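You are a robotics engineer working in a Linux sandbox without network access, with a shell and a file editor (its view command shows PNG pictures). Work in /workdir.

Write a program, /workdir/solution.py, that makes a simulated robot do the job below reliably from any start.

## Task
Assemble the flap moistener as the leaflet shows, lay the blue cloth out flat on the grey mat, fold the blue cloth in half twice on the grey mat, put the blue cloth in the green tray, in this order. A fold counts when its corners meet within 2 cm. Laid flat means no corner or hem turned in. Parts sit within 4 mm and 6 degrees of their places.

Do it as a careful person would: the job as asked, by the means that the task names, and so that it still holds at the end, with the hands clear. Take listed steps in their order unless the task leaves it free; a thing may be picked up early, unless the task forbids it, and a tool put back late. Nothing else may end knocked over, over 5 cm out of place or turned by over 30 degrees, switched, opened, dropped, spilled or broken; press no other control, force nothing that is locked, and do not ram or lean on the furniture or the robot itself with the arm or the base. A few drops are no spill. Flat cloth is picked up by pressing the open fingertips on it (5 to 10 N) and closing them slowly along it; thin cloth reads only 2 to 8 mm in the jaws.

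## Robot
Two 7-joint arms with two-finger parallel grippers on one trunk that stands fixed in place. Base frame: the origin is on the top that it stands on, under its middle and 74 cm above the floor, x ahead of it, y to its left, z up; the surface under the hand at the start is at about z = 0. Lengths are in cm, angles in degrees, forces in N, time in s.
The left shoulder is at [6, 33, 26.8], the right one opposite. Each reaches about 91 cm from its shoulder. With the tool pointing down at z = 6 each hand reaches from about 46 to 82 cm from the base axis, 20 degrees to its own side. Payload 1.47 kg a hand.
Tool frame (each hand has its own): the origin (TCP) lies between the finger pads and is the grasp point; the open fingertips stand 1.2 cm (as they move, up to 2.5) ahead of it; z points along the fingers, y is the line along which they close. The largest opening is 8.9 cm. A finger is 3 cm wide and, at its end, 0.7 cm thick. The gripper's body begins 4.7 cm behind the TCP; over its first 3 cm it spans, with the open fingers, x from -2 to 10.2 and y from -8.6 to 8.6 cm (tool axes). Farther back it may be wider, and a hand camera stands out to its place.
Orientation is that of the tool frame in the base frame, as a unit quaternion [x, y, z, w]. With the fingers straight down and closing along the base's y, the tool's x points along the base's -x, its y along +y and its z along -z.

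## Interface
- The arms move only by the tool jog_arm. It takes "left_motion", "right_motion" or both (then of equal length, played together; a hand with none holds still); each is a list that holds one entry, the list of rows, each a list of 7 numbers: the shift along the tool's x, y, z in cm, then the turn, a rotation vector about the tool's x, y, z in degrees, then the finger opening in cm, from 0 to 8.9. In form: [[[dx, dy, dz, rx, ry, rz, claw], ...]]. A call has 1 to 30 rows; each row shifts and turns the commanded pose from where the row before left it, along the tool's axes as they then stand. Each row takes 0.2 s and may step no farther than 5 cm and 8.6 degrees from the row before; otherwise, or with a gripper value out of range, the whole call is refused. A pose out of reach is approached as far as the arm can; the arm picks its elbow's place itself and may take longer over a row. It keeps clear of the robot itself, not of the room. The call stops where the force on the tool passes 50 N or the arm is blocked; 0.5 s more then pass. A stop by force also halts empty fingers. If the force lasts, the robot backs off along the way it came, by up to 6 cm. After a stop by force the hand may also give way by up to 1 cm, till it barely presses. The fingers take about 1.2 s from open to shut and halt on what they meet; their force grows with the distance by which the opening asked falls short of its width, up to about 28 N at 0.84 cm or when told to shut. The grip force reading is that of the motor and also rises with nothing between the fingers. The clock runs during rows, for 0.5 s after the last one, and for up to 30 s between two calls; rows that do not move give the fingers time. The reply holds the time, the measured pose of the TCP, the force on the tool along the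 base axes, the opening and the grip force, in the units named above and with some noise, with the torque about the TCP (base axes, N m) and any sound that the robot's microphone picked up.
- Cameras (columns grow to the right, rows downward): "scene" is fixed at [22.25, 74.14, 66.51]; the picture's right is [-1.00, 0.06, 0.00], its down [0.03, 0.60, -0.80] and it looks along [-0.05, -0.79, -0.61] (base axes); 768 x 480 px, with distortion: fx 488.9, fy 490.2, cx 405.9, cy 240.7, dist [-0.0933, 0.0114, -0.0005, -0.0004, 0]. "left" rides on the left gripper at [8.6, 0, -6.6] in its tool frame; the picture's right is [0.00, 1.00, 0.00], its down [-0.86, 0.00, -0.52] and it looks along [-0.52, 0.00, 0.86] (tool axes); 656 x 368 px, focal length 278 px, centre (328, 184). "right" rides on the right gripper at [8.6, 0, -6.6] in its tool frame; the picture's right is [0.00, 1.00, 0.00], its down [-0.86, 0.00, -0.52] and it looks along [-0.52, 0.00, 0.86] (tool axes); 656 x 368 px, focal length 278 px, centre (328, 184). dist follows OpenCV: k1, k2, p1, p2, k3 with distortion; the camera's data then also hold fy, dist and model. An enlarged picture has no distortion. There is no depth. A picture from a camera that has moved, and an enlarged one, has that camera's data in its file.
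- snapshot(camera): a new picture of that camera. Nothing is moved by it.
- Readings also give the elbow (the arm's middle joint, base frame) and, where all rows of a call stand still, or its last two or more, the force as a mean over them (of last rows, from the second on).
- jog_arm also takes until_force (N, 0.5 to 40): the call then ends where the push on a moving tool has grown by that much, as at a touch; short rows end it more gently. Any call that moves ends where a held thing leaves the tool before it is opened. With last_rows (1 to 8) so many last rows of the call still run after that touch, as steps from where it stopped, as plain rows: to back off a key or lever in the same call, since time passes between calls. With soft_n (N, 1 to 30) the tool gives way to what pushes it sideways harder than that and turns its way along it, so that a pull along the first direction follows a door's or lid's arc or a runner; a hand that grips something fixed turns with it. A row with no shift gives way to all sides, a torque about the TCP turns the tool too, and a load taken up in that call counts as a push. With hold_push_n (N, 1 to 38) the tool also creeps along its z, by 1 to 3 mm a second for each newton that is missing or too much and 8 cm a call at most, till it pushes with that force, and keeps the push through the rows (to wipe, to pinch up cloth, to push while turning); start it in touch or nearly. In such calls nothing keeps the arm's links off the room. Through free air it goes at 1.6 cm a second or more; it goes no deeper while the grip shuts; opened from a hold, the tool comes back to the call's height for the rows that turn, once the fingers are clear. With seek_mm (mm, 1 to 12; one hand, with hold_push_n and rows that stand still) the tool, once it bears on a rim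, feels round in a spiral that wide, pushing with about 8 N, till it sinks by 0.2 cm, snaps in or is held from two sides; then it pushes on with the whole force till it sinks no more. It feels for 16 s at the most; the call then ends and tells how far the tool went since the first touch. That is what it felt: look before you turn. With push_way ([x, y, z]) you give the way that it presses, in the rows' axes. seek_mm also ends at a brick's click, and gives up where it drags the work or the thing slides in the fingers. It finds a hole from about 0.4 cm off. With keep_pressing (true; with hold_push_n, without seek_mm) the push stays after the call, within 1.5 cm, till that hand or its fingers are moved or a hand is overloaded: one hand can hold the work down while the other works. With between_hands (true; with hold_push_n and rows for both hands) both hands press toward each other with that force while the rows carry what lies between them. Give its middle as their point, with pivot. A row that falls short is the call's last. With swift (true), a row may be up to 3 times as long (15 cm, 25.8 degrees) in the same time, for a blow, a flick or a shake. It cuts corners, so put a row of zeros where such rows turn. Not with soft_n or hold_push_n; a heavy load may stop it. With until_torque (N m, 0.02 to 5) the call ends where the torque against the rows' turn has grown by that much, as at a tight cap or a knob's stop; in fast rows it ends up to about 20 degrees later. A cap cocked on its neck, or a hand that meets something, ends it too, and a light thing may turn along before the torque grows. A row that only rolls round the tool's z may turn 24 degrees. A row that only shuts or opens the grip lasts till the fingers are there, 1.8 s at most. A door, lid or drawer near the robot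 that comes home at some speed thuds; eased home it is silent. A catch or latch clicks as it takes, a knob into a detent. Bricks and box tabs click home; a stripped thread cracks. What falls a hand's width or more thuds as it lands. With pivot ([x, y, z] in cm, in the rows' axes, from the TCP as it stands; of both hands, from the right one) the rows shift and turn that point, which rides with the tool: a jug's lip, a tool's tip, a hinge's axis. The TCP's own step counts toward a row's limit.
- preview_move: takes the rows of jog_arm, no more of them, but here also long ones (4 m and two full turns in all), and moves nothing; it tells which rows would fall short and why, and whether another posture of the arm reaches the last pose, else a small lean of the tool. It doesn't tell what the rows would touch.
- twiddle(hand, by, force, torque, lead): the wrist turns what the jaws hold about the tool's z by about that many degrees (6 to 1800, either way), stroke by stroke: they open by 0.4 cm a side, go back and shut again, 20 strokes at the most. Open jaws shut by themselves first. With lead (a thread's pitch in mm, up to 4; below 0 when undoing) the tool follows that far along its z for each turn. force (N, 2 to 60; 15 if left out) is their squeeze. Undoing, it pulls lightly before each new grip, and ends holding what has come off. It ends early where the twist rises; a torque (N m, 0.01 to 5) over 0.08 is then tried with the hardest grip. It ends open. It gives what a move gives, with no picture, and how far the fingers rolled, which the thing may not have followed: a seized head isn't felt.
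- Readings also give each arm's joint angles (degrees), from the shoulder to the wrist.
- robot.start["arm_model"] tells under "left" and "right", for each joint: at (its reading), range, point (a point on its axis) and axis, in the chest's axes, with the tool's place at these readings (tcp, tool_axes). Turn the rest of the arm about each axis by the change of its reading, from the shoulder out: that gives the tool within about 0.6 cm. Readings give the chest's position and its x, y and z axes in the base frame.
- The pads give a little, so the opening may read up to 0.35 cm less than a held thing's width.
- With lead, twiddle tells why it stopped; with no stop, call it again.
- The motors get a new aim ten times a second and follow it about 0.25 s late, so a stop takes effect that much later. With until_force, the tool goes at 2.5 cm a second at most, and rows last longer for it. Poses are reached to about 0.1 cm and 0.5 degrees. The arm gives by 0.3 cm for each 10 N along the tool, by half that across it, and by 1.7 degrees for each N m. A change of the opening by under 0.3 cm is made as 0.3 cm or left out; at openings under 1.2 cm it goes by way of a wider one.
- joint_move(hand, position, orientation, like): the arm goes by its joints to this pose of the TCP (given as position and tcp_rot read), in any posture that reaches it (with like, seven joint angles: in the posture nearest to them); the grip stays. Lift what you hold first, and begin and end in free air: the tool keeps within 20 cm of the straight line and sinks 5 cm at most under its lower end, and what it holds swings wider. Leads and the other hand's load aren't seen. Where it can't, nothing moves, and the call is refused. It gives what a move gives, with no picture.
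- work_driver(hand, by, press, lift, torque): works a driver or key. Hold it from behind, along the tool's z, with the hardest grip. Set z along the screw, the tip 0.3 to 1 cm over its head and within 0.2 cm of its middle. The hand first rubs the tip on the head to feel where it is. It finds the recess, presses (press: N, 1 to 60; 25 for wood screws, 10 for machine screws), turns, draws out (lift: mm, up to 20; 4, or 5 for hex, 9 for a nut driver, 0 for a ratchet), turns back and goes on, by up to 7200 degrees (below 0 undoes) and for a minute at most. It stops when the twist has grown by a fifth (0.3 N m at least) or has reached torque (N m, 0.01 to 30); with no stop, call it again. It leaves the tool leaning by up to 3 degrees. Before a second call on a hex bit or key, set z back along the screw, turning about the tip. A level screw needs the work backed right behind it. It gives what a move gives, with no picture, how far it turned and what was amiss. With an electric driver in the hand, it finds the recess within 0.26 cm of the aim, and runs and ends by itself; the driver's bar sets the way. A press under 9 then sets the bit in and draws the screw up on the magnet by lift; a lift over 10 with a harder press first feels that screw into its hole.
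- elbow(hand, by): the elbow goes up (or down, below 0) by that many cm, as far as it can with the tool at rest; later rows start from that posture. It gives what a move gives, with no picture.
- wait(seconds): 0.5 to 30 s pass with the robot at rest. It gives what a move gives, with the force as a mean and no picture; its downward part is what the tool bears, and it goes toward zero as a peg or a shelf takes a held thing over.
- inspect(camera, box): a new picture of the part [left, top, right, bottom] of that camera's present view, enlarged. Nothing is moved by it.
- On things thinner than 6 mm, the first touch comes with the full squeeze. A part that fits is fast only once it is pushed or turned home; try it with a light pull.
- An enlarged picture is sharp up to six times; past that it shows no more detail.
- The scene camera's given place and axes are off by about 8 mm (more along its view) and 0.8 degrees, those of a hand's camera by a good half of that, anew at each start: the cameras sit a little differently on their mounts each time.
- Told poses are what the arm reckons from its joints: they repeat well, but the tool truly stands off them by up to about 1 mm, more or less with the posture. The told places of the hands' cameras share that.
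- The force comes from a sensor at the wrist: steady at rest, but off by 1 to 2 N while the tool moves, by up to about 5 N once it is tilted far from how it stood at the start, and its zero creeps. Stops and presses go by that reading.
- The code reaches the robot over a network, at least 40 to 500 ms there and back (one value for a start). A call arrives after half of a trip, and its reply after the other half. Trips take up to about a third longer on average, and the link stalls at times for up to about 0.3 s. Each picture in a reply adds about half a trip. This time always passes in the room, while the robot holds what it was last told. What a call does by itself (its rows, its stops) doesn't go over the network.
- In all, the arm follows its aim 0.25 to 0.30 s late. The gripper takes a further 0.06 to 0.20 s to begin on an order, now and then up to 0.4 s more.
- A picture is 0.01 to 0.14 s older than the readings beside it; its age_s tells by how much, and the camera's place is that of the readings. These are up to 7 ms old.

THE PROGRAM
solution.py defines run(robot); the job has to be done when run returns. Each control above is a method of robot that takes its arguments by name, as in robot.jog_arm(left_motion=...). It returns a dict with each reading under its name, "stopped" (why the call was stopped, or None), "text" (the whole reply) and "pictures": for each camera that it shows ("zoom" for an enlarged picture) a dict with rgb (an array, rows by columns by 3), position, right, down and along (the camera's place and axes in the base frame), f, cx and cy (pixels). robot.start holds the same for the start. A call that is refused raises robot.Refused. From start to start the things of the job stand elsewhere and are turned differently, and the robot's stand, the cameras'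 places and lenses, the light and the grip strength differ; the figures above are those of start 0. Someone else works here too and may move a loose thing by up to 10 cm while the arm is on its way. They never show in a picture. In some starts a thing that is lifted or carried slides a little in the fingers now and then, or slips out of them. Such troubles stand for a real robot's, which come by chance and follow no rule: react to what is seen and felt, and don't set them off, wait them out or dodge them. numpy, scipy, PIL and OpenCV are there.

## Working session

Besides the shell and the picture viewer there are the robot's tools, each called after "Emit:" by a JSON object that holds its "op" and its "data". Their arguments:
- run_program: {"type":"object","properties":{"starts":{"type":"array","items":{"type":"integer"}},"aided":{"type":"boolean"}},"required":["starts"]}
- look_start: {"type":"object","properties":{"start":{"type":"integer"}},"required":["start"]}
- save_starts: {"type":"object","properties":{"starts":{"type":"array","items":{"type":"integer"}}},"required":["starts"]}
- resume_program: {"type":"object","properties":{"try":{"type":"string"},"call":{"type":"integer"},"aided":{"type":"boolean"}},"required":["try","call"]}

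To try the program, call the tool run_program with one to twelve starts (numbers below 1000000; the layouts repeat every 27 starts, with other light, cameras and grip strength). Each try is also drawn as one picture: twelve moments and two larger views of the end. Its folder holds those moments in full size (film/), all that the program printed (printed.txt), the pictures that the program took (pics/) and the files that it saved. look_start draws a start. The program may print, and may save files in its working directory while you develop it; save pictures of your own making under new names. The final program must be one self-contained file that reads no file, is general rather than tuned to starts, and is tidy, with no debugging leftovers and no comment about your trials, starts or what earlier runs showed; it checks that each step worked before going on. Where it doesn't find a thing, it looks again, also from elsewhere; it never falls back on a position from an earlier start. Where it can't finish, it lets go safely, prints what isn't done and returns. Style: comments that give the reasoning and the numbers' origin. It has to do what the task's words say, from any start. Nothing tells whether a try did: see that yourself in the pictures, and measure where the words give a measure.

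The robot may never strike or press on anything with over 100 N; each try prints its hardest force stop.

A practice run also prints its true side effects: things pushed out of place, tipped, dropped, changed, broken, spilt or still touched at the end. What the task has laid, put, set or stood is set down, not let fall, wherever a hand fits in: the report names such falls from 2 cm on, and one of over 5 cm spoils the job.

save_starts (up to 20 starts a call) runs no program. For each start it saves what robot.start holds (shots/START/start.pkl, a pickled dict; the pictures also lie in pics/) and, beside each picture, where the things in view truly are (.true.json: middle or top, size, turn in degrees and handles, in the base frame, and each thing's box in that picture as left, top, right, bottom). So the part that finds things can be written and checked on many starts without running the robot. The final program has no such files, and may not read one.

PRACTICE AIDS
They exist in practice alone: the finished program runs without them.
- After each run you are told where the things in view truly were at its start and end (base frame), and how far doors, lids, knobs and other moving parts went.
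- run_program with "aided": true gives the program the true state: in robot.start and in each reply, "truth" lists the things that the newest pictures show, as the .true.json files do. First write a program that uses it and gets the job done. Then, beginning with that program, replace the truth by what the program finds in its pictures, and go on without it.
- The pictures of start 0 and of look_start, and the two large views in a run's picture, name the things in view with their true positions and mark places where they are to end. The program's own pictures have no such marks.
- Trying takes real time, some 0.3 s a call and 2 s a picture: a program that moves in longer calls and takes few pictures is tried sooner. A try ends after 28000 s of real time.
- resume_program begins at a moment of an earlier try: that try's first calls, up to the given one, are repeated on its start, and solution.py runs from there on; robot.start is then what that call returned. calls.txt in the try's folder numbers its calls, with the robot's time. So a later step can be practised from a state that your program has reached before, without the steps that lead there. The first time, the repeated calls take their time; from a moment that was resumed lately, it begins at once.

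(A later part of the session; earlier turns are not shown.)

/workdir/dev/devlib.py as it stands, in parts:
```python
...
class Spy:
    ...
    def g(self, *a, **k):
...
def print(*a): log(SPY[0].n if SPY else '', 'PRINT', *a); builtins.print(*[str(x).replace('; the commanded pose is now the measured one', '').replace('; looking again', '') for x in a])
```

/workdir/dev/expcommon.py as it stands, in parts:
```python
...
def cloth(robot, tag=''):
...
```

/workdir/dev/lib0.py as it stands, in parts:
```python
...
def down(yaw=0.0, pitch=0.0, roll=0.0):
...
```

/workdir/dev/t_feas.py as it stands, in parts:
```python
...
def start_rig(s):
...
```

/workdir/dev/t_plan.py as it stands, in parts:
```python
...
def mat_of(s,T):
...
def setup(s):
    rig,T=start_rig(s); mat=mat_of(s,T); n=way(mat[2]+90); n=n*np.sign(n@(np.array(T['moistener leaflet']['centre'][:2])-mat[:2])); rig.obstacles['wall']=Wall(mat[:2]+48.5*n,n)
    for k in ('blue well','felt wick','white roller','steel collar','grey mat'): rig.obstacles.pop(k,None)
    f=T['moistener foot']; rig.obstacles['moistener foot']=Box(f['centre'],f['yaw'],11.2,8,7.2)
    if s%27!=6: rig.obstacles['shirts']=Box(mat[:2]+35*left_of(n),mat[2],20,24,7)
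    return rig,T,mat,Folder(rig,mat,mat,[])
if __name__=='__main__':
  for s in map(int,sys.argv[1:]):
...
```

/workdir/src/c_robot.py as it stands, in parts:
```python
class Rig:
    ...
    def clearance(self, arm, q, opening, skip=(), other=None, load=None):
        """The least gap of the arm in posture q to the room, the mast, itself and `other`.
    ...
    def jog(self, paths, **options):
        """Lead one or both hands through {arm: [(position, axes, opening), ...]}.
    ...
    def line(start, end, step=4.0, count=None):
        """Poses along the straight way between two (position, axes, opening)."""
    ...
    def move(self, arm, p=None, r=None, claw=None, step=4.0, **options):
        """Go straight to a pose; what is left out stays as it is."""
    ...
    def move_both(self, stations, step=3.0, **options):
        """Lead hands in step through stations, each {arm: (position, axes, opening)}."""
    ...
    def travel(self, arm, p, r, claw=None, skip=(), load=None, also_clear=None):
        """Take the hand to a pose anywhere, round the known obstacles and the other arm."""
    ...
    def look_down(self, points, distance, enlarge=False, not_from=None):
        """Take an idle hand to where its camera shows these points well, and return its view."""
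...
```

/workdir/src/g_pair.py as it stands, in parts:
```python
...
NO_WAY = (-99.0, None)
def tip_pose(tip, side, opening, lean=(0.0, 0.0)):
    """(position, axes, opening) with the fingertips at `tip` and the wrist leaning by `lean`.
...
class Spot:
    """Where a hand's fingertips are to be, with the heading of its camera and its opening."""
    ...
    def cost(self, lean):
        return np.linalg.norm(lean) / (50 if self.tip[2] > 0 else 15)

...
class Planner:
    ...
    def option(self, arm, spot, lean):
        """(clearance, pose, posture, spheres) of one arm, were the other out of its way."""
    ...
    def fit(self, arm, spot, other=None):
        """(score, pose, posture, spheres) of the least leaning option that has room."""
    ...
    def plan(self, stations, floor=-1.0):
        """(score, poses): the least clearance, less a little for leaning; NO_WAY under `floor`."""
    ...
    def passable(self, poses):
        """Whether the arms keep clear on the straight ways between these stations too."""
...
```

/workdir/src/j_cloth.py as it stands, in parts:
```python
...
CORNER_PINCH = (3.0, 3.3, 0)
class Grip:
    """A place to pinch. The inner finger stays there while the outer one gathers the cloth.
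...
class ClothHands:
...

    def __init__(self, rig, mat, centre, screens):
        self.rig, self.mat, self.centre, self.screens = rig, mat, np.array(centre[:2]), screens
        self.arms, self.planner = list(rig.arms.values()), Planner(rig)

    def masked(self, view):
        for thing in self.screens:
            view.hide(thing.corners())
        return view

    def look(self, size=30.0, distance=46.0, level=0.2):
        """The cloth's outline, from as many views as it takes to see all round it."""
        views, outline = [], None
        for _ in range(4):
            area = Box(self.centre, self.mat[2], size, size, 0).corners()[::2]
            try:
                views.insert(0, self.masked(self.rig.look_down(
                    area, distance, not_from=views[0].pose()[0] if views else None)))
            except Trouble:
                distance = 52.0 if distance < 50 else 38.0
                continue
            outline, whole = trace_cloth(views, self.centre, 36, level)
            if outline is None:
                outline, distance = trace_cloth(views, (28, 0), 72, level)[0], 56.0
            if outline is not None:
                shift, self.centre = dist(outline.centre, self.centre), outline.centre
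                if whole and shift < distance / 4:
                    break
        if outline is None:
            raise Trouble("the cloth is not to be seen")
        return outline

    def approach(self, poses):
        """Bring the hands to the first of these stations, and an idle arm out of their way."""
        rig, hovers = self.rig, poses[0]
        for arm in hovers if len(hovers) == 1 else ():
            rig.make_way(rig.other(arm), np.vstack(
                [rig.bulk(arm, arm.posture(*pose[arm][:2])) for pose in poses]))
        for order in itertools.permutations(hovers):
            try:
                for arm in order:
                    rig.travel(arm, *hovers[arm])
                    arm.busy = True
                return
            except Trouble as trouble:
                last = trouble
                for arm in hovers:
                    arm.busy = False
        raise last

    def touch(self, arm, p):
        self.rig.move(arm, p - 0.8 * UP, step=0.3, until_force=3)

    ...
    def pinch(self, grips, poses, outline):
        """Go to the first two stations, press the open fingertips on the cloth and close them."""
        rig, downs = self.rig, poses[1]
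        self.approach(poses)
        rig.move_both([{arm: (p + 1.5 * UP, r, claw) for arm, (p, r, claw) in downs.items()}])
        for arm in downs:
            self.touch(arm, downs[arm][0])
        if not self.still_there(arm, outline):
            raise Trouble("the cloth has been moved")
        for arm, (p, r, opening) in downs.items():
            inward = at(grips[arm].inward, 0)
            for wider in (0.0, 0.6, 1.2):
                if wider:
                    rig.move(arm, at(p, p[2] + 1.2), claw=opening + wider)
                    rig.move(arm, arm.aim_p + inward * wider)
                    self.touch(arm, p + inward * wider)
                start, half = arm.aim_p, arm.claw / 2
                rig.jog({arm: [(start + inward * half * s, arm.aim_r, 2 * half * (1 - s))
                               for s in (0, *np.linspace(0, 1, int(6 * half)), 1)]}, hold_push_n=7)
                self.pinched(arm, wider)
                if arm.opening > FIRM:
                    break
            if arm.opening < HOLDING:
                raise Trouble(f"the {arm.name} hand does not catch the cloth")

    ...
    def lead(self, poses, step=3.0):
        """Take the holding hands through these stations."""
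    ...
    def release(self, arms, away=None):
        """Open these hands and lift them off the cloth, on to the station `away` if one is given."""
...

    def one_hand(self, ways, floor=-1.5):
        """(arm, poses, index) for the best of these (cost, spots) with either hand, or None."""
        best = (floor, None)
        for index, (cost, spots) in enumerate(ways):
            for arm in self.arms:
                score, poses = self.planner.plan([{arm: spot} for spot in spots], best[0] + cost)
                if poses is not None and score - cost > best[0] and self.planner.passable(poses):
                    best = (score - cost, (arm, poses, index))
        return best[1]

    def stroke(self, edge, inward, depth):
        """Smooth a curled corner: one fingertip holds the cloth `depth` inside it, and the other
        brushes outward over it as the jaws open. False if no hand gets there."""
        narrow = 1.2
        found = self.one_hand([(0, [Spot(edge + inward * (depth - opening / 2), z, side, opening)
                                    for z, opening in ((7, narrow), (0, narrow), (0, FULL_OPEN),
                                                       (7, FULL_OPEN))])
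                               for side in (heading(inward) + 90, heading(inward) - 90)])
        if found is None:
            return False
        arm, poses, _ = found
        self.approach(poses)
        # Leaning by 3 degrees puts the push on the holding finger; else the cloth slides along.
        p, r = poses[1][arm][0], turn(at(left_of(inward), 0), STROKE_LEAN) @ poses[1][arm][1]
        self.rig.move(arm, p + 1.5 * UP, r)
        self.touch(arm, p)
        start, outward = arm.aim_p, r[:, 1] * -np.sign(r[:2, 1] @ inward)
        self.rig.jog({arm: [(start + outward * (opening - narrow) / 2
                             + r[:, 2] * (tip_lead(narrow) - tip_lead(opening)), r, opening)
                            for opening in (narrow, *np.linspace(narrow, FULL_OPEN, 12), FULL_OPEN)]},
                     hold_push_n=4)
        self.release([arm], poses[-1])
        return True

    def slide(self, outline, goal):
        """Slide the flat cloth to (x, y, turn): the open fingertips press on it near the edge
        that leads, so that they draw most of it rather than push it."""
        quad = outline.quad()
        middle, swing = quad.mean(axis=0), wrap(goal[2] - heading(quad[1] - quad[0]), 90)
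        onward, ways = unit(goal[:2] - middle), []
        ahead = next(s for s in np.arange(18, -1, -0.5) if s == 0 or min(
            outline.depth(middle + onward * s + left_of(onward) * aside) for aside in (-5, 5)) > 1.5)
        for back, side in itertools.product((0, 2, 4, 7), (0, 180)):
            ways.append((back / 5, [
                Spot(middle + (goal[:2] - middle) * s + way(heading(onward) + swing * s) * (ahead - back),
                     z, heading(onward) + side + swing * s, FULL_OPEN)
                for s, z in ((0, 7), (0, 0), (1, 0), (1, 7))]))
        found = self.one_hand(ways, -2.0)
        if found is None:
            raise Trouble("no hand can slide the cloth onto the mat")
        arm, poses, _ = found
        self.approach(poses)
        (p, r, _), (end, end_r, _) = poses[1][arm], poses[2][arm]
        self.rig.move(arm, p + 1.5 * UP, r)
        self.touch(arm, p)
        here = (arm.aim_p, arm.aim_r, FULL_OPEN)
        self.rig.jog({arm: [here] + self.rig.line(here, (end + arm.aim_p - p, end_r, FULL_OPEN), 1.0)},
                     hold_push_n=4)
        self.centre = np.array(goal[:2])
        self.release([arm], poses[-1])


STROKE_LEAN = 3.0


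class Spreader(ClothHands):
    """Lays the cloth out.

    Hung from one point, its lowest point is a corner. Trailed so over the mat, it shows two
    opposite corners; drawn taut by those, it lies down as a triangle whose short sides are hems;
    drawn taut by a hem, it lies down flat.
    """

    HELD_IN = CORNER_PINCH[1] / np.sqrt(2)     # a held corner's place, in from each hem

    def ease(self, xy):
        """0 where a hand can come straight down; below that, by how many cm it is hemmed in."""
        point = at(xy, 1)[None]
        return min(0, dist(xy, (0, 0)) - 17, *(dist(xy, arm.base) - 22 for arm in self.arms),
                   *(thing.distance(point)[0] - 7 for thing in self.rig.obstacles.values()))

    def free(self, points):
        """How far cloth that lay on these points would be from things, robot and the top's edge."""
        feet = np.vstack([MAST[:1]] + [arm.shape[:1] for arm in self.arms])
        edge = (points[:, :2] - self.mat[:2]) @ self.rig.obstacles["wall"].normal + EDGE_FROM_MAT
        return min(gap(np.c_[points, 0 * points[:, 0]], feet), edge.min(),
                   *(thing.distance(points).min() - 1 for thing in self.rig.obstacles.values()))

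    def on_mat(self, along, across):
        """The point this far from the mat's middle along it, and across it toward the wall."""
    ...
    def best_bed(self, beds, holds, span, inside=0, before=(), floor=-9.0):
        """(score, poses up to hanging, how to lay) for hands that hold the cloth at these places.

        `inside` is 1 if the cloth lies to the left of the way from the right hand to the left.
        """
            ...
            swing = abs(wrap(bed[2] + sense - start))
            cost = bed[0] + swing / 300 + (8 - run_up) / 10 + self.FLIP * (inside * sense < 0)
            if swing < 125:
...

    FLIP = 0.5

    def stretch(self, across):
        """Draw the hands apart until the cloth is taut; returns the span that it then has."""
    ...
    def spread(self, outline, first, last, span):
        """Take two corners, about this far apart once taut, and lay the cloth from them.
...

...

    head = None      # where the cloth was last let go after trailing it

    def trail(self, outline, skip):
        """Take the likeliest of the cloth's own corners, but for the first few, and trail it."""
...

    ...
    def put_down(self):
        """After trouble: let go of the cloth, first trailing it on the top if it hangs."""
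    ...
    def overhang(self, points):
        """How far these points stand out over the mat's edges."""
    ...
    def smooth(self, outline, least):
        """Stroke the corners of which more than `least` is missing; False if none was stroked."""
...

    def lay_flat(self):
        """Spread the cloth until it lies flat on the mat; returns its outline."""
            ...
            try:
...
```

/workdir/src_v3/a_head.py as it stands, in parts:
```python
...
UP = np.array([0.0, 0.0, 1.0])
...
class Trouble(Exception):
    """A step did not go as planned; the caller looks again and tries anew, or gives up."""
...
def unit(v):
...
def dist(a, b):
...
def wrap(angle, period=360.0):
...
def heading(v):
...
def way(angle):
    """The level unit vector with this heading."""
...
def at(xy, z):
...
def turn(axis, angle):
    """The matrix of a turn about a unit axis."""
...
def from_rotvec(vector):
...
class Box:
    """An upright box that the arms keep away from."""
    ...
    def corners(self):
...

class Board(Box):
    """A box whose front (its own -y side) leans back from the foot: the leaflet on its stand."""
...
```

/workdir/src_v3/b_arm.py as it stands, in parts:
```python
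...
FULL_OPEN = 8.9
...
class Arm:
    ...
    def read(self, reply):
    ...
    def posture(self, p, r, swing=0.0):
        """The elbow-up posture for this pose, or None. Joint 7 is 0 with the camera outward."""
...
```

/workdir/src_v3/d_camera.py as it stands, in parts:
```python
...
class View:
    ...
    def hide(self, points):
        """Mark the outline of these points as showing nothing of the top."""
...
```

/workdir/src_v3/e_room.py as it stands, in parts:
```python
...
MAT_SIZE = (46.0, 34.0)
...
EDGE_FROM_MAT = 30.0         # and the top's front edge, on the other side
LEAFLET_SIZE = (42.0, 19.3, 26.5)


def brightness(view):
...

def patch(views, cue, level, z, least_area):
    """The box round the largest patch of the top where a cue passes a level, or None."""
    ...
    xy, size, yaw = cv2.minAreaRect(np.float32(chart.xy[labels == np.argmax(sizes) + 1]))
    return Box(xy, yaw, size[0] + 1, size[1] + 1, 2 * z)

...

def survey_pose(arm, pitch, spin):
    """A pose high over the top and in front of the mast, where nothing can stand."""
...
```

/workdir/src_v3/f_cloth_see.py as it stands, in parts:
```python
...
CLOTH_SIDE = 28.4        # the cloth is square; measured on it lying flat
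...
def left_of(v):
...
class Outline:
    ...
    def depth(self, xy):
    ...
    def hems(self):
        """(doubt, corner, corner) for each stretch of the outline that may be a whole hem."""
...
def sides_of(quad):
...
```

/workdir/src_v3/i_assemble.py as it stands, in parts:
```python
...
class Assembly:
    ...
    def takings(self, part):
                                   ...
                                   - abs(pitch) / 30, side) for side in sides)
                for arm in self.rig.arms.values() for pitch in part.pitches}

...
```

View /workdir/view/a.png

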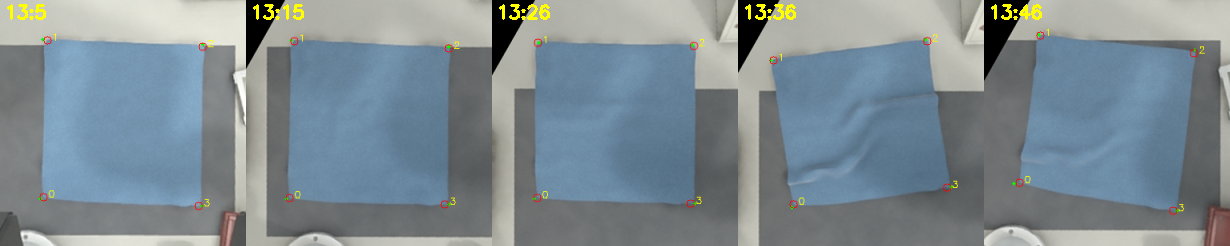

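```bash
cd /workdir; cp -r src src_v4
python3 - <<'EOF'
import re
def sub(f,a,b):
    s=open(f).read(); assert s.count(a)==1,(f,a,s.count(a)); open(f,'w').write(s.replace(a,b))
def cut(f,a,b):
    s=open(f).read(); i=s.index(a); j=s.index(b,i) if b else len(s); open(f,'w').write(s[:i]+s[j:]); return s[i:j]
J='src/j_cloth.py'; G='src/g_pair.py'
# helpers that both the moistener and the cloth use go to the planner
approach=cut(J,'    def approach(self','    def touch(self')
one=cut(J,'    def one_hand(self','    def stroke(self')
one=one.replace('self.planner.','self.').replace('self.arms','self.rig.arms.values()')
s=open(G).read().rstrip('\n')+'\n\n'+one+approach.rstrip('\n')+'\n\n\n'; open(G,'w').write(s)
s=open(J).read().replace('self.approach(','self.planner.approach(').replace('self.one_hand(','self.planner.one_hand('); open(J,'w').write(s)
sub(G,'''        return np.linalg.norm(lean) / (50 if self.tip[2] > 0 else 15)''','''        """Leaning does most harm where the cloth is taken up or laid down."""
        return np.linalg.norm(lean) / np.interp(self.tip[2], (0, 2.5, 8), (15, 20, 50))''')
sub(J,'''    def look(self, size=30.0, distance=46.0, level=0.2):
        """The cloth's outline, from as many views as it takes to see all round it."""
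        views, outline = [], None''','''    def look(self, size=30.0, level=0.2):
        """The cloth's outline, from as many views as it takes to see all round it."""
        views, outline, distance = [], None, 46.0''')
sub(J,'''                    area, distance, not_from=views[0].pose()[0] if views else None)))''','''                    area, distance, size < 30 and not views, views[0].pose()[0] if views else None)))''')
sub(J,'''        rig.move_both([{arm: (p + 1.5 * UP, r, claw) for arm, (p, r, claw) in downs.items()}])''','''        rig.move_both([{arm: (p + 2.5 * UP, r, claw) for arm, (p, r, claw) in downs.items()}])''')
sub(J,'''        self.rig.move(arm, p + 1.5 * UP, r)
        self.touch(arm, p)
        start, outward''','''        self.rig.move(arm, p + 2.5 * UP, r)
        self.touch(arm, p)
        start, outward''')
cut(J,'    def slide(self, outline, goal)','STROKE_LEAN = 3.0')
sub(J,'STROKE_LEAN = 3.0\n\n\nclass Spreader','''    def slide(self, outline, goal, swing):
        """Slide the cloth's middle to `goal`, and turn it, with the open fingertips pressed on it.

        They press near the edge that leads, so as to draw the cloth rather than push it, or in
        the middle for a large turn. A single layer buckles in such a turn; a folded cloth does not.
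        """
        middle = outline.quad().mean(axis=0)
        onward, ways = unit(goal - middle), []
        ahead = next(s for s in np.arange(18 * (abs(swing) < 20), -1, -0.5) if s == 0 or min(
            outline.depth(middle + onward * s + left_of(onward) * aside) for aside in (-5, 5)) > 2)
        for share, side in itertools.product((1, 0.7, 0.4, 0), range(0, 360, 90)):
            if side % 180 == 0 or share * ahead == 0:
                ways.append((1 - share, [
                    Spot(middle + (goal - middle) * s + way(heading(onward) + swing * s) * ahead * share,
                         z, heading(onward) + side + swing * s, FULL_OPEN)
                    for s, z in ((0, 7), (0, 0), (0.5, 0), (1, 0), (1, 7))]))
        found = self.planner.one_hand(ways, -2.0)
        if found is None:
            raise Trouble("no hand can slide the cloth")
        arm, poses, _ = found
        self.planner.approach(poses)
        p, r, _ = poses[1][arm]
        self.rig.move(arm, p + 2.5 * UP, r)
        self.touch(arm, p)
        path, offset = [(arm.aim_p, arm.aim_r, FULL_OPEN)], arm.aim_p - p
        for end, end_r, _ in (pose[arm] for pose in poses[2:4]):
            count = int(max(dist(end + offset, path[-1][0]), abs(swing) / 9)) + 1
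            path += self.rig.line(path[-1], (end + offset, end_r, FULL_OPEN), count=count)
        self.rig.jog({arm: path}, hold_push_n=4)
        self.centre = goal
        self.release([arm], poses[-1])


class Spreader''')
sub(J,"STROKE_LEAN) @","3) @")
sub(J,"self.FLIP * (inside * sense < 0)","0.5 * (inside * sense < 0)")
sub(J,"    FLIP = 0.5\n\n","")
sub(J,"    head = None      # where the cloth was last let go after trailing it\n\n","")
sub(J,'''    HELD_IN = CORNER_PINCH[1] / np.sqrt(2)     # a held corner's place, in from each hem
''','''    HELD_IN = CORNER_PINCH[1] / np.sqrt(2)     # a held corner's place, in from each hem

    def __init__(self, rig, mat, centre):
        super().__init__(rig, mat, centre)
        self.home = mat[:2]                    # the cloth is spread near here
        self.head = None                       # where it was let go, if it was last trailed
        self.widest, self.stuck, self.trails = 0.0, 0, 0
''')
sub(J,'''    def __init__(self, rig, mat, centre, screens):
        self.rig, self.mat, self.centre, self.screens = rig, mat, np.array(centre[:2]), screens
''','''    def __init__(self, rig, mat, centre):
        self.rig, self.mat, self.centre = rig, mat, np.array(centre[:2])
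''')
sub(J,'''        for thing in self.screens:
            view.hide(thing.corners())
        return view''','''        """The view less the moistener's well, which is as blue as the cloth."""
        well = self.rig.obstacles["well"]
        view.hide(well.centre + (well.corners() - well.centre) * 1.3)
        return view''')
cut(J,'    def lay_flat(self)',None)
s=open(J).read()+'''    def open_out(self, outline):
        """One step toward lying flat: spread the cloth by two corners, or else trail it by one."""
        share, ends = outline.area / CLOTH_SIDE ** 2, outline.ends()
        self.stuck += 1
        if share > min(self.widest + 0.05, 0.8):
            self.widest, self.stuck = share, 0
        if self.head is not None and dist(ends[0].xy, ends[1].xy) > 31:
            pairs = [(*ends, 34.0)]
        elif self.head is None and share > 0.33 and self.stuck < 3:
            pairs = [(a, b, 24.0) for doubt, a, b in outline.hems()[:4] if doubt < 1 + share]
        else:
            pairs = []
        if any(self.spread(outline, *pair) for pair in pairs):
            self.head = None
        else:
            self.widest, self.stuck, self.trails = 0.0, 0, self.trails + 1
            self.trail(outline, self.trails % 3 == 0 and self.head is None)


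'''
open(J,'w').write(s)
sub('src/a_head.py','class Board(Box):','''class Tray(Box):
    """A box of which only the rim stands in the way."""

    def inside(self, points):
        """How far these points lie within its rim, seen from above."""
        local = (points[:, :2] - self.centre[:2]) @ self.axes[:2, :2]
        return (self.half[:2] - np.abs(local)).min(axis=1)

    def distance(self, points):
        return np.maximum(super().distance(points), self.inside(points))


class Board(Box):''')
sub('src/e_room.py','def patch(views, cue, level, z, least_area):','def patch(views, cue, level, z, least_area, kind=Box):')
sub('src/e_room.py','return Box(xy, yaw, size[0] + 1, size[1] + 1, 2 * z)','return kind(xy, yaw, size[0] + 1, size[1] + 1, 2 * z)')
sub('src/e_room.py','def survey_pose(','''def find_tray(rig, views):
    """Note the tray as these views show it, or else as new ones do, and return it."""
    for _ in range(4):
        tray = patch(views, greenness, 0.12, 1.1, 120, Tray) if views else None
        if tray is not None:
            rig.obstacles["tray"] = tray
            if np.abs(2 * tray.half[:2] - TRAY_SIDE - 1).max() < 2:
                return tray
        if "tray" not in rig.obstacles:
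            break
        views = views + [rig.look_down(rig.obstacles["tray"].corners()[::2], 46,
                                       not_from=views[-1].pose()[0] if views else None)]
    raise Trouble("the tray is not to be seen")


def survey_pose(''')
sub('src/e_room.py','LEAFLET_SIZE = (42.0, 19.3, 26.5)\n','LEAFLET_SIZE = (42.0, 19.3, 26.5)\nTRAY_SIDE = 21.4\n')
EOF
cat > src/k_fold.py <<'EOF'
# ---------------------------------------------------------------------------------------------
# Folding the cloth
# ---------------------------------------------------------------------------------------------

# Pinches for one, two and four layers: the more there are, the more cloth it takes to get the
# undermost off the mat.
FOLD_PINCHES = {1: (4.2, 3.0, 2), 2: (5.5, 3.6, 3), 4: (6.0, 4.0, 4)}
CREASE_PINCH = (4.2, 2.8, 4)
BEYOND = {1: 0.5, 2: 0.3}
TRAY_ON = 0.5
LIMIT = 2.0


def rectangle_at(middle, along, length, width):
    """The corners of a rectangle, anticlockwise."""
    signs = np.array([(-1, -1), (1, -1), (1, 1), (-1, 1)])
    return middle + signs * (length / 2, width / 2) @ np.array([along, left_of(along)])


def normals_of(quad):
    """The directions from a rectangle's middle to its four sides."""
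    return [unit(quad[k] + quad[k - 1] - 2 * quad.mean(axis=0)) for k in range(4)]


def turned(vectors, angle):
    return [way(heading(vector) + angle) for vector in vectors]


class Folder(Spreader):
    """Folds the flat cloth twice and puts it in the tray.

    `ways` are the directions of the folds made so far. The four corners end in a stack in the
    direction of their sum, and a pinch of that stack keeps them together on the way to the tray.
    """

    # A held corner's way over to the opposite one, as shares of the length, of the height that a
    # taut cloth would allow and of the tilt. Staying under that height spares the lower half.
    ARC = ((0.04, 0.2, 0), (0.22, 0.68, 0.15), (0.48, 0.92, 0.4), (0.72, 0.75, 0.7),
           (0.92, 0.3, 0.95), (1, 0, 1))
    # Tilted outward at the end, the jaws lay the pinched tip down pointing the right way.
    TILT = 35.0

    def __init__(self, rig, mat, centre):
        super().__init__(rig, mat, centre)
        self.begin([])

    def begin(self, ways):
        """Note that the cloth has these folds now, and that nothing has been done to it since."""
        self.ways, self.strokes, self.slides = ways, 0, 0
        self.was_on_mat = self.carried = False

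    def size(self):
        """The cloth's extent along the first fold's direction, and across it."""
        return CLOTH_SIDE / np.array([1 + (len(self.ways) > 0), 1 + (len(self.ways) > 1)])

    # ---- plans ----

    def grip_at(self, quad, index, out, crease):
        """The grip on a corner of a cloth that is to be folded toward `out`."""
        corner, middle = quad[index], quad.mean(axis=0)
        edges = [unit(quad[k % 4] - corner) for k in (index + 1, index - 1)]
        if crease is None or (corner - middle) @ crease < 0:
            layers = 1 if crease is None else 2
            return Grip(corner, unit(sum(edges)), FOLD_PINCHES[layers], layers)
        # At the crease the jaws close along it. The hands are 11 cm apart: this one leans away.
        along, across = sorted(edges, key=lambda edge: -abs(edge @ out))
        return Grip(corner + across * 1.8, along, CREASE_PINCH, 2, crease * 18)

    def arc(self, grip, goal, side):
        """The spots of a hand that lays one corner on another, lets go and backs off."""
        out, low = -goal.inward, 1.6 + 0.2 * grip.layers
        end = goal.xy + out * BEYOND[grip.layers]
        swing, radius = wrap(heading(out) - heading(grip.inward)), dist(grip.xy, end) / 2
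        spots = [Spot(grip.xy + (end - grip.xy) * share, low + height * (radius - low),
                      side + swing * share, 0, grip.lean + out * self.TILT * tilt)
                 for share, height, tilt in self.ARC]
        back = from_rotvec(at(left_of(out), 0) * self.TILT) @ UP * 3
        return [*grip.spots(side), *spots, *(
            Spot(xy, z, side + swing, 1.5, grip.lean + out * self.TILT * tilt) for xy, z, tilt in (
                (end, low - 0.4, 1), (end + back[:2], low + back[2], 1), (end + back[:2], 9, 0.5)))]

    def plan_fold(self, quad, ways, floor):
        """(score, poses, grips, direction) of the best next fold, made with both hands."""
        best, crease = (floor, None, None, None), -ways[0] if ways else None
        outs = [out for out in normals_of(quad) if not ways or abs(out @ crease) < 0.5]
        for out, flip in itertools.product(outs, (1, -1)):
            order = np.argsort(quad @ out)
            pairs = {arm: (self.grip_at(quad, index, out, crease), self.grip_at(
                quad, next(k for k in order[2:] if (k - index) % 2), out, crease))
                for arm, index in zip(self.arms, order[:2][::flip])}
            for choice in itertools.product((0, 1), repeat=2):
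                arcs = [self.arc(grip, goal, grip.sides[which])
                        for (grip, goal), which in zip(pairs.values(), choice)]
                spots = [dict(zip(self.arms, both)) for both in zip(*arcs)]
                if any(self.planner.plan([spots[k]], best[0] + 0.05)[1] is None for k in (1, 7)):
                    continue
                score, poses = self.planner.plan(spots, best[0] + 0.05)
                if poses is not None and self.planner.passable(poses):
                    best = (score, poses, {arm: pair[0] for arm, pair in pairs.items()}, out)
        return best

    def plan_carry(self, quad, ways, floor):
        """(score, poses, grips, direction) for one hand to take the cloth to the tray.

        It is drawn down along the tray's diagonal, where the jaws have most room to open.
        """
        best, middle, tray = (floor, None, None, None), quad.mean(axis=0), self.rig.obstacles["tray"]
        corner = max(quad, key=lambda corner: corner @ sum(ways))
        grip = Grip(corner, unit(middle - corner), FOLD_PINCHES[4], 4)
        ahead = dist(grip.xy, middle)
        hang = ahead + dist(corner, middle)
        for arm, side in itertools.product(self.arms, grip.sides):
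            lifting = [*grip.spots(side), Spot(grip.xy + grip.inward, 5, side),
                       Spot(grip.xy + grip.inward * hang * 0.6, hang + 4, side)]
            most, lift = self.planner.plan([{arm: spot} for spot in lifting], best[0] + 0.05)
            for onward in turned([tray.axes[:, 0], tray.axes[:, 1], -tray.axes[:, 0],
                                  -tray.axes[:, 1]], 45) if lift else ():
                end = tray.centre[:2] + onward * (ahead + TRAY_ON)
                swing = wrap(heading(onward) - heading(-grip.inward))
                laying = [Spot(end - onward * back, z, side + swing) for back, z in (
                    (hang + 1, hang + 5), (hang + 0.5, hang + 0.5), (0.55 * hang, 0.7 * hang),
                    (2, 5), (0, 1.0))]
                score, lay = self.planner.plan([{arm: spot} for spot in laying], best[0] + 0.05)
                score = min(score, most) - abs(swing) / 400
                if lay is not None and score > best[0]:
                    best = (score, lift + lay, {arm: grip}, onward)
        return best

    def plan_next(self, quad, ways, floor):
        return (self.plan_carry if len(ways) == 2 else self.plan_fold)(quad, ways, floor)

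    def overhang_cost(self, quad):
        over = [max(self.overhang([corner]), 0) for corner in quad]
        return 0.25 * max(over) + 0.05 * sum(over)

    def site(self, now, floor=-4.0):
        """(corners, ways) at the place that best suits the next step; None if none beats `floor`.

        Where a shoulder stands close to the mat, a hem may have to overhang it for a while.
        """
        options, best = [], (floor, None)
        for u, v, angle in itertools.product(np.arange(-16, 17, 2), np.arange(-10.5, 13, 1.4),
                                             range(0, 360, 90) if self.ways else (0,)):
            middle, toward = self.on_mat(u, v), self.mat[2] + angle
            place = rectangle_at(middle, way(toward), *self.size())
            cover = np.vstack([np.linspace(a, b, 9) for a, b in itertools.combinations(place, 2)])
            if self.overhang(place) < 7 and self.free(np.c_[cover, np.full(len(cover), 0.5)]) > 0.5:
                swing = wrap(toward - heading(self.ways[0])) if self.ways else 0
                cost = self.overhang_cost(place) + dist(middle, now) / 100 + abs(swing) / 300
                cramp = np.linalg.norm([self.ease(corner * 0.9 + middle * 0.1) for corner in place])
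                options.append((cost + cramp / 12, cost, place, turned(self.ways, swing)))
        for _, cost, place, ways in sorted(options, key=lambda option: option[0])[:MOST]:
            least = max(best[0] + cost + 0.1, -1.0)
            score, poses = self.plan_next(place, ways, least)[:2] if least < 1.8 else NO_WAY
            if poses is not None:
                best = (score - cost, (place, ways))
        return best[1]

    # ---- moves ----

    def fold(self, outline, poses, grips, out):
        """Both hands take the corners of one edge and lay them on those of the opposite one."""
        rig, quad = self.rig, outline.quad()
        self.pinch(grips, poses, outline)
        self.begin([*self.ways, out])
        self.centre = quad.mean(axis=0) + out * np.ptp(quad @ out) / 4
        self.lead(poses[2:-3], 2.0)
        # The jaws open only a little, and slowly, so that they do not flick the corners.
        rig.jog({arm: rig.line((arm.aim_p, arm.aim_r, 0), pose, count=4) + [pose] * 2
                 for arm, pose in poses[-3].items()})
        for arm in self.arms:
            arm.busy = False
        rig.move_both(poses[-2:-1], 1.0)
        rig.move_both(poses[-1:])

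    def carry(self, outline, poses, grips, onward):
        """One hand takes the stack of corners and draws the cloth down into the tray."""
        arm, ways = next(iter(grips)), self.ways
        self.pinch(grips, poses[:4], outline)
        self.begin([])
        self.lead(poses[2:4], 2.0)
        hanging = np.array([(x, 0, z, 2.0) for x in (-6, 0, 6) for z in (8, 17)])
        self.rig.travel(arm, *poses[4][arm], load=hanging)
        self.centre = self.rig.obstacles["tray"].centre[:2]
        self.lead(poses[5:], 1.5)
        self.release([arm])
        self.begin(turned(ways, heading(onward) - heading(sum(ways))))
        self.was_on_mat = self.carried = True

    def bring(self, outline, place, ways):
        """Slide the cloth to this place; the first time, to the nearest one wholly on the mat."""
        axes, middle = turn(UP, self.mat[2])[:2, :2], place.mean(axis=0)
        if not self.was_on_mat:
            most = np.divide(MAT_SIZE, 2) - np.abs((place - middle) @ axes).max(axis=0) - 0.8
            middle = self.mat[:2] + axes @ np.clip((middle - self.mat[:2]) @ axes, -most, most)
        swing = (wrap(heading(ways[0]) - heading(self.ways[0])) if ways else
                 wrap(self.mat[2] - heading(normals_of(outline.quad())[0]), 90))
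        self.slides += 1
        self.slide(outline, middle, swing)
        self.ways = ways

    # ---- checks ----

    def misfit(self, outline):
        """By how much the outline's worst side differs from that of the cloth as it should lie."""
        quad = outline.quad()
        first = self.ways[0] if self.ways else normals_of(quad)[0]
        edges = np.roll(quad, -1, axis=0) - quad
        wanted = [self.size()[int(abs(unit(edge) @ first) < 0.7)] for edge in edges]
        return float(np.abs(sides_of(quad) - wanted).max())

    def neaten(self, outline):
        """Stroke out the corners that may be curled; False once there is no more to be done."""
        quad, self.strokes = outline.quad(), self.strokes + 1
        if not self.ways:
            # A flat corner shows up to 0.6 short.
            return self.strokes < 5 and self.smooth(outline, 0.9 if self.strokes > 1 else 0.65)
        if len(self.ways) == 1 or self.strokes > 1:
            return False
        corner = max(quad, key=lambda corner: corner @ sum(self.ways))
        return self.stroke(corner, unit(quad.mean(axis=0) - corner), 7.5 if self.carried else 6.5)

    def step(self):
        """Look at the cloth and do the one thing that it needs next; True once it is in the tray."""
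        folds = len(self.ways)
        outline = self.look((30, 26, 20)[folds], (0.2, 0.4, 0.7)[folds] + 0.4 * self.carried)
        quad, share = outline.quad(), outline.area / self.size().prod()
        self.ways = [max(normals_of(quad), key=lambda normal: normal @ old) for old in self.ways]
        shapely = share > 0.9 and self.misfit(outline) < (LIMIT if folds else 1.5)
        if shapely and self.neaten(outline):
            return False
        if not shapely or share < 0.97 or min(map(outline.depth, quad)) < (-2.5 if folds else -1.2):
            self.begin([])
            self.open_out(outline)
            return False
        if folds == 2:
            tray = find_tray(self.rig, [])
            self.planner.known.clear()
            if self.carried and tray.inside(quad).min() > 1.0:
                return True
        self.was_on_mat |= self.overhang(quad) < 0.3 or (self.slides > 1 and self.overhang(quad) < 1.5)
        score, *plan = self.plan_next(quad, self.ways, -1.5)
        # A slide has to be worth its while, and more so each time.
        enough = score - self.overhang_cost(quad) + 0.4 + 0.6 * self.slides
        better = None if self.carried else self.site(
            outline.centre, enough if self.was_on_mat and plan[0] else -4.0)
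        if better is not None:
            self.bring(outline, *better)
        elif plan[0] is None:
            raise Trouble("the hands have no room for the cloth's next step")
        else:
            (self.carry if folds == 2 else self.fold)(outline, *plan)
        return False

    def put_away(self):
        for _ in range(ROUNDS):
            try:
                if self.step():
                    return
            except Trouble as trouble:
                print(f"cloth: {trouble}; looking again")
                self.put_down()
        raise Trouble("the cloth is not folded in the tray")


ROUNDS = 22
MOST = 60
EOF
cat > dev/t_home.py <<'EOF'
from t_plan import *
for s in map(int,sys.argv[2:]):
    rig,T,mat,job=setup(s); t0=time.time()
    if sys.argv[1]=='0': del rig.obstacles['moistener foot']
    out='%d mat %s'%(s,mat); now=mat[:2]
    for k in range(3):
        r=job.site(now)
        if r is None: out+=' FAIL %.0fs'%(time.time()-t0); break
        q,ways=r; sc,_,g,o=job.plan_next(q,ways,-1.5); m=q.mean(0)
        out+=' | %.1f %s over %.1f ways %s>%d %.0fs'%(sc,m,job.overhang(q),[round(heading(w)) for w in ways],heading(o),time.time()-t0); t0=time.time()
        job.begin([*ways,o]); now=m+o*7.1
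    print(out,flush=True)
EOF
python3 - <<'EOF'
s=open('/workdir/dev/t_plan.py').read()
s=s[:s.index("if __name__")].replace("    return rig,T,mat,Folder(rig,mat,mat,[])","""    t=rig.obstacles.pop('green tray',None); g=T.get('green tray')
    rig.obstacles['tray']=Tray(g['top'],g['yaw'],22.4,22.4,2.2) if g else Tray((58,-52) if abs(mat[2]+45)<5 else (30,-45),mat[2],22.4,22.4,2.2)
    return rig,T,mat,Folder(rig,mat,mat)""")
open('/workdir/dev/t_plan.py','w').write(s)
EOF
cd dev; head -12 t_feas.py; export OMP_NUM_THREADS=1; (python3 t_home.py 0 1 0 9 2 & python3 t_home.py 0 3 6 22 17; wait)
```

```text
from t_parts import *
import json,glob
exec(open('devlib.py').read().split('def truth_obstacles')[1].join(['def truth_obstacles','']).split('def cam_pose')[0])
def start_rig(s):
    rb=type('R',(),{})(); rb.start=pickle.load(open(f'../shots/{s}/start.pkl','rb')); rig=Rig(rb); T={}
    for f in glob.glob(f'../shots/{s}/pics/*.true.json'):
        for t in json.load(open(f))['things']: T.setdefault(t['name'],{}).update(t)
    truth_obstacles(rig,T); rig.obstacles.pop('roller chock',None)
    if 'moistener leaflet' in T:
        t=T['moistener leaflet']; rig.obstacles['moistener leaflet']=Board(t['centre'],t['yaw'],42,19.3,26.5)
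    return rig,T
if __name__=='__main__':
3 mat [ 13.6  -9.  -45. ] | 1.1 [ 28.9 -13.5] over 5.2 ways []>45 19s | 0.5 [28.1 -8.6] over 1.2 ways [-135]>135 6s | 2.0 [25.7 -8.2] over -0.8 ways [-135, 135]>-178 1s
1 mat [ 28.3  19.  -90. ] | 0.4 [31.8  9. ] over 1.2 ways []>-90 29s | 1.4 [30.4  3. ] over 0.1 ways [-90]>0 3s | 2.0 [36.  5.] over -1.9 ways [-90, 0]>-48 3s
6 mat [16.   6.6 45. ] | 1.3 [28.  11.6] over 3.2 ways []>-45 19s FAIL 6s
22 mat [ 13.6  -9.  -45. ] | -0.3 [ 25.  -17.4] over 5.2 ways []>-135 12s FAIL 4s
0 mat [ 28.3   9.  -90. ] | 2.0 [33.2  1. ] over 2.1 ways []>0 24s | 1.5 [37.4  1. ] over -0.8 ways [0]>-90 9s | 2.0 [37.4 -5. ] over -0.8 ways [0, -90]>-44 2s
9 mat [ 23.3  14.  -90. ] | 0.4 [26.8  4. ] over 1.2 ways []>-90 20s | 1.4 [31.  8.] over -2.2 ways [-180]>-90 11s | 2.0 [31.  0.] over -1.9 ways [-180, -90]>-129 3s
2 mat [ 28.3  24.  -90. ] | -0.3 [30.4 22. ] over -0.7 ways []>180 29s | 1.4 [34.6 16. ] over -0.8 ways [180]>-90 25s | 1.6 [34.6 10. ] over -1.9 ways [180, -90]>39 3sTraceback (most recent call last):
  File "/workdir/dev/t_home.py", line 3, in <module>
    rig,T,mat,job=setup(s); t0=time.time()
                  ~~~~~^^^
  File "/workdir/dev/t_plan.py", line 18, in setup
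    rig.obstacles['tray']=Tray(g['top'],g['yaw'],22.4,22.4,2.2) if g else Tray((58,-52) if abs(mat[2]+45)<5 else (30,-45),mat[2],22.4,22.4,2.2)
                               ~^^^^^^^
KeyError: 'top'
```

```bash
cd /workdir/dev; sed -i "s/Tray(g\['top'\],/Tray(g.get('top',g.get('centre')),/" t_plan.py; cat > t_rad2.py <<'EOF'
from t_plan import *
rig,T,mat,job=setup(3); a=rig.arms['right']; rig.obstacles.clear()
print(a.limits)
for sw in (0,30,-30,55,-55,80,-80):
  for side in (0,90,-90):
    o='%4d %4d '%(sw,side)
    for r in (14,16,18,20,22,24):
        p,R,_=tip_pose(at(a.base+r*way(10),0),10+side,4); q=a.posture(p,R,sw)
        o+=' %5s'%('x' if q is None else '%.1f/%d/%d'%(rig.clearance(a,q,4),q[3],q[5]))
    print(o)
EOF
OMP_NUM_THREADS=1 python3 t_rad2.py; cat > t_why.py <<'EOF'
from t_plan import *
def why(job,quad,out,crease=None):
    order=np.argsort(quad@out); res=[]
    for held in (order[:2],order[1::-1]):
        pairs={arm:(job.grip_at(quad,i,out,crease),job.grip_at(quad,next(k for k in order[2:] if (k-i)%2),out,crease)) for arm,i in zip(job.arms,held)}
        for tn in itertools.product((0,1),repeat=2):
            arcs=[job.arc(g,h,g.sides[w]) for (g,h),w in zip(pairs.values(),tn)]
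            sp=[dict(zip(job.arms,b)) for b in zip(*arcs)]
            one=[[job.planner.fit(a,s[a])[0] for s in sp] for a in job.arms]; both=[job.planner.plan([s],-50)[0] for s in sp]
            res.append((np.clip(both,-3,2).sum(),tn,[round(x[1].side)%360 for x in arcs],one,both,job.planner.plan(sp,-50)))
    for r in [max(res,key=lambda r:r[0])]:
     f=lambda x:' '.join('%4.1f'%v if v>-50 else '   x' for v in x)
     print(' out %4d'%heading(out),r[2],'L',f(r[3][0]),'\n'+' '*20,'R',f(r[3][1]),'\n'+' '*20,'B',f(r[4]),'plan %.1f'%r[5][0],r[5][1] is not None and job.planner.passable(r[5][1]))
if __name__=='__main__':
  s=int(sys.argv[1]); rig,T,mat,job=setup(s); del rig.obstacles['moistener foot']; c=job.on_mat(*eval(sys.argv[2])); print(c,{k:getattr(v,'centre',None) for k,v in rig.obstacles.items()})
  for a in eval(sys.argv[3]): why(job,rectangle_at(c,way(mat[2]),28.4,28.4),way(a))
EOF
OMP_NUM_THREADS=1 python3 t_why.py 22 8,5 45,-45,135,-135
```

```text
[[-175.  175.]
 [-116.  118.]
 [-175.  175.]
 [  -3.  181.]
 [-175.  175.]
 [ -95.  178.]
 [-175.  175.]]
   0    0      x     x     x     x 4.9/179/21 4.9/175/20
   0   90      x     x     x     x 4.9/179/21 4.9/175/20
   0  -90      x     x     x     x 4.9/179/21 4.9/175/20
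  30    0      x     x     x     x 4.2/178/23 4.9/174/21
  30   90      x     x     x     x 4.2/178/23 4.9/174/21
  30  -90      x     x     x     x 4.2/178/23 4.9/174/21
 -30    0      x     x     x     x 4.9/178/23 4.9/174/21
 -30   90      x     x     x     x 4.9/178/23 4.9/174/21
 -30  -90      x     x     x     x 4.9/178/23 4.9/174/21
  55    0      x     x     x 0.5/179/34 2.0/175/30 3.5/172/26
  55   90      x     x     x 0.5/179/34 2.0/175/30 3.5/172/26
  55  -90      x     x     x 0.5/179/34 2.0/175/30 3.5/172/26
 -55    0      x     x     x 3.5/179/34 4.9/175/30 4.9/172/26
 -55   90      x     x     x 3.5/179/34 4.9/175/30 4.9/172/26
 -55  -90      x     x     x 3.6/179/34 4.9/175/30 4.9/172/26
  80    0      x     x     x -0.6/176/62 1.1/172/55 2.7/169/47
  80   90      x     x     x -0.6/176/62 1.1/172/55 2.7/169/47
  80  -90      x     x     x -0.6/176/62 1.1/172/55 2.7/169/47
 -80    0      x     x     x 4.8/176/62 4.9/172/55 4.9/169/47
 -80   90      x     x     x 4.8/176/62 4.9/172/55 4.9/169/47
 -80  -90      x     x     x 4.8/176/62 4.9/172/55 4.9/169/47
[11.5  0.2] {'moistener leaflet': array([ 67.3, -16.7,  13.2]), 'wall': None, 'shirts': array([-11.1,  15.7,   3.5]), 'tray': array([ 61.1, -49.5,   1.1])}
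 out   45 [0, 90] L  1.7  0.8  2.0  2.0  2.0  2.0  2.0  2.0  2.0  1.7  2.0 
                     R    x    x    x    x  2.0  1.7  1.2  0.5  0.4 -0.2  1.4 
                     B    x    x    x    x  1.9  1.4  1.2  0.5  0.4 -0.2  1.4 plan -99.0 False
 out  -45 [270, 0] L    x    x    x    x  2.0  1.7  1.2  0.5  0.4  0.2  1.4 
                     R  1.7  0.5  2.0  2.0  2.0  2.0  2.0  2.0  2.0  1.7  2.0 
                     B    x    x    x    x  1.9  1.4  1.2  0.5  0.4  0.1  1.4 plan -99.0 False
 out  135 [0, 90] L  1.7  0.8  2.0  2.0  1.4    x    x    x    x    x    x 
                     R  2.0  2.0  2.0  2.0  2.0  2.0  1.2  0.5  0.4  0.1  1.4 
                     B  1.6  0.8  1.5  1.7  1.1    x    x    x    x    x    x plan -99.0 False
 out -135 [270, 0] L  2.0  2.0  2.0  2.0  2.0  2.0  1.3  0.5  0.4  0.4  1.4 
                     R  1.7  0.5  2.0  2.0  1.4    x    x    x    x    x    x 
                     B  1.7  0.5  1.5  1.7  1.4    x    x    x    x    x    x plan -99.0 False
```

```bash
cd /workdir/dev; export OMP_NUM_THREADS=1; (python3 t_why.py 22 '(-8,5)' 45,-45,135,-135 > /tmp/a & python3 t_why.py 22 '(-12,5)' 45,-45,135,-135 > /tmp/b; wait); cat /tmp/a /tmp/b; python3 - <<'EOF'
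from t_plan import *
for s in range(27):
    rig,T=start_rig(s); mat=mat_of(s,T); f=lambda k:(np.round(T[k].get('centre',T[k].get('top'))[:2]).astype(int).tolist() if k in T else None)
    print(s,mat,'foot',f('moistener foot'),round(T['moistener foot']['yaw']),'leaf',f('moistener leaflet'),'chock',f('roller chock') or f('white roller'),'tray',f('green tray'))
EOF
```

```text
[ 22.8 -11.1] {'moistener leaflet': array([ 67.3, -16.7,  13.2]), 'wall': None, 'shirts': array([-11.1,  15.7,   3.5]), 'tray': array([ 61.1, -49.5,   1.1])}
 out   45 [270, 0] L  1.7    x  1.5  2.0  2.0  2.0  2.0  2.0  2.0  2.0  2.0 
                     R  1.7    x  1.5  2.0  2.0  2.0  2.0  0.5  0.4  1.0  2.0 
                     B  1.4    x  1.5  2.0  2.0  2.0  2.0  0.5  0.4  1.0  2.0 plan -99.0 False
 out  -45 [180, 90] L  2.0  1.9  2.0  2.0  2.0  2.0  1.6  0.5  0.4  1.0  2.0 
                     R  1.2    x  0.5  1.7  1.7  1.7  1.6  2.0  2.0  2.0  1.7 
                     B  1.2    x  0.5  1.7  1.7  1.7  1.6  0.5  0.4  1.0  1.7 plan -99.0 False
 out  135 [90, 180] L  1.7    x  1.5  2.0  2.0  2.0  2.0  2.0  2.0  2.0  2.0 
                     R  1.3    x  1.0  1.3  1.3  1.7  1.9  1.2  1.2  1.5  1.7 
                     B  1.3    x  1.0  1.3  1.3  1.7  1.9  1.2  1.2  1.5  1.7 plan -99.0 False
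 out -135 [270, 0] L  2.0    x  2.0  2.0  2.0  1.7  1.6  0.5  0.4  1.0  1.7 
                     R  2.0  2.0  2.0  2.0  1.7  0.9  1.6  1.2  1.2  1.5  1.7 
                     B  2.0    x  1.5  2.0  1.7  0.9  1.6  0.5  0.4  1.0  1.7 plan -99.0 False
[ 25.6 -13.9] {'moistener leaflet': array([ 67.3, -16.7,  13.2]), 'wall': None, 'shirts': array([-11.1,  15.7,   3.5]), 'tray': array([ 61.1, -49.5,   1.1])}
 out   45 [270, 0] L  1.7  0.9  2.0  2.0  2.0  2.0  2.0  2.0  2.0  2.0  2.0 
                     R  2.0    x  1.5  2.0  2.0  2.0  2.0  0.9  0.6  1.4  2.0 
                     B  1.4    x  1.5  2.0  2.0  2.0  2.0  0.9  0.6  1.4  2.0 plan -99.0 False
 out  -45 [180, 90] L  2.0  1.9  2.0  2.0  2.0  2.0  1.6  0.9  0.6  1.0  2.0 
                     R  2.0    x  1.5  1.7  1.7  1.7  2.0  2.0  2.0  2.0  2.0 
                     B  2.0    x  1.5  1.7  1.7  1.7  1.6  0.9  0.6  1.0  2.0 plan -99.0 False
 out  135 [90, 180] L  1.6    x  1.6  2.0  2.0  2.0  2.0  2.0  2.0  2.0  2.0 
                     R  1.1    x  0.9  0.9  0.4  1.0  1.6  1.8  1.9  2.0  1.5 
                     B  1.1    x  0.9  0.9  0.4  1.0  1.6  1.8  1.9  2.0  1.5 plan -99.0 False
 out -135 [270, 0] L  2.0    x  2.0  2.0  2.0  1.7  1.2  0.5  0.4  1.1  1.7 
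                     R  2.0  2.0  2.0  2.0  1.7  1.2  1.6  1.8  1.9  2.0  1.5 
                     B  1.7    x  1.5  2.0  1.7  1.2  1.2  0.5  0.4  1.1  1.5 plan -99.0 False
0 [ 28.3   9.  -90. ] foot [5, -13] -59 leaf [62, -28] chock [28, -32] tray [25, -52]
1 [ 28.3  19.  -90. ] foot [20, -6] -89 leaf [62, -18] chock [28, -21] tray [27, -42]
2 [ 28.3  24.  -90. ] foot [27, -6] -102 leaf [63, -14] chock [23, -20] tray [25, -39]
3 [ 13.6  -9.  -45. ] foot [19, -39] 60 leaf [61, -9] chock [39, -33] tray [54, -56]
4 [ 28.3  24.  -90. ] foot [20, -5] -138 leaf [58, -17] chock [28, -20] tray [28, -38]
5 [ 28.3  19.  -90. ] foot [26, -7] -179 leaf [58, -16] chock [18, -21] tray [28, -44]
6 [16.   6.6 45. ] foot [46, 12] 31 leaf [27, 58] chock [39, 45] tray [59, 52]
7 [ 28.3  19.  -90. ] foot [16, -9] 7 leaf [58, -12] chock [31, -25] tray [27, -43]
8 [ 13.6  -9.  -45. ] foot [26, -35] 104 leaf [63, -14] chock [42, -42] tray [60, -51]
9 [ 23.3  14.  -90. ] foot [1, -17] 169 leaf [56, -20] chock [25, -29] tray [28, -48]
10 [ 28.3  19.  -90. ] foot [25, -10] -98 leaf [67, -18] chock [36, -24] tray [28, -44]
11 [ 28.3  19.  -90. ] foot [24, -12] -170 leaf [59, -15] chock [27, -25] tray [32, -42]
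12 [ 13.6  -9.  -45. ] foot [26, -39] -74 leaf [68, -11] chock [45, -40] tray [57, -54]
13 [ 28.3  19.  -90. ] foot [11, -7] -97 leaf [64, -15] chock [29, -28] tray [34, -46]
14 [ 28.3  19.  -90. ] foot [22, -12] 76 leaf [64, -22] chock [36, -23] tray [28, -44]
15 [ 28.3  19.  -90. ] foot [17, -5] -115 leaf [61, -14] chock [32, -24] tray [29, -44]
16 [ 28.3  19.  -90. ] foot [16, -11] -131 leaf [67, -18] chock [32, -27] tray [32, -45]
17 [ 28.3  14.  -90. ] foot [11, -12] -59 leaf [61, -22] chock [28, -30] tray [27, -49]
18 [ 13.6  -9.  -45. ] foot [24, -44] -13 leaf [65, -15] chock [44, -41] tray [58, -53]
19 [ 28.3  19.  -90. ] foot [27, -11] -168 leaf [65, -18] chock [29, -27] tray [27, -45]
20 [ 28.3  24.  -90. ] foot [16, -2] 66 leaf [60, -16] chock [43, -19] tray [32, -38]
21 [ 28.3  19.  -90. ] foot [11, -8] -108 leaf [62, -19] chock [32, -26] tray [28, -43]
22 [ 13.6  -9.  -45. ] foot [24, -40] 152 leaf [67, -17] chock [48, -36] tray [61, -50]
23 [ 28.3  19.  -90. ] foot [16, -10] -79 leaf [63, -16] chock [33, -23] tray [32, -44]
24 [ 28.3  19.  -90. ] foot [26, -11] -88 leaf [58, -22] chock [22, -26] tray [28, -45]
25 [ 13.6  -9.  -45. ] foot [24, -44] 54 leaf [64, -10] chock [38, -43] tray [58, -52]
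26 [ 28.3  19.  -90. ] foot [19, -9] -127 leaf [65, -22] chock [32, -26] tray [27, -44]
```

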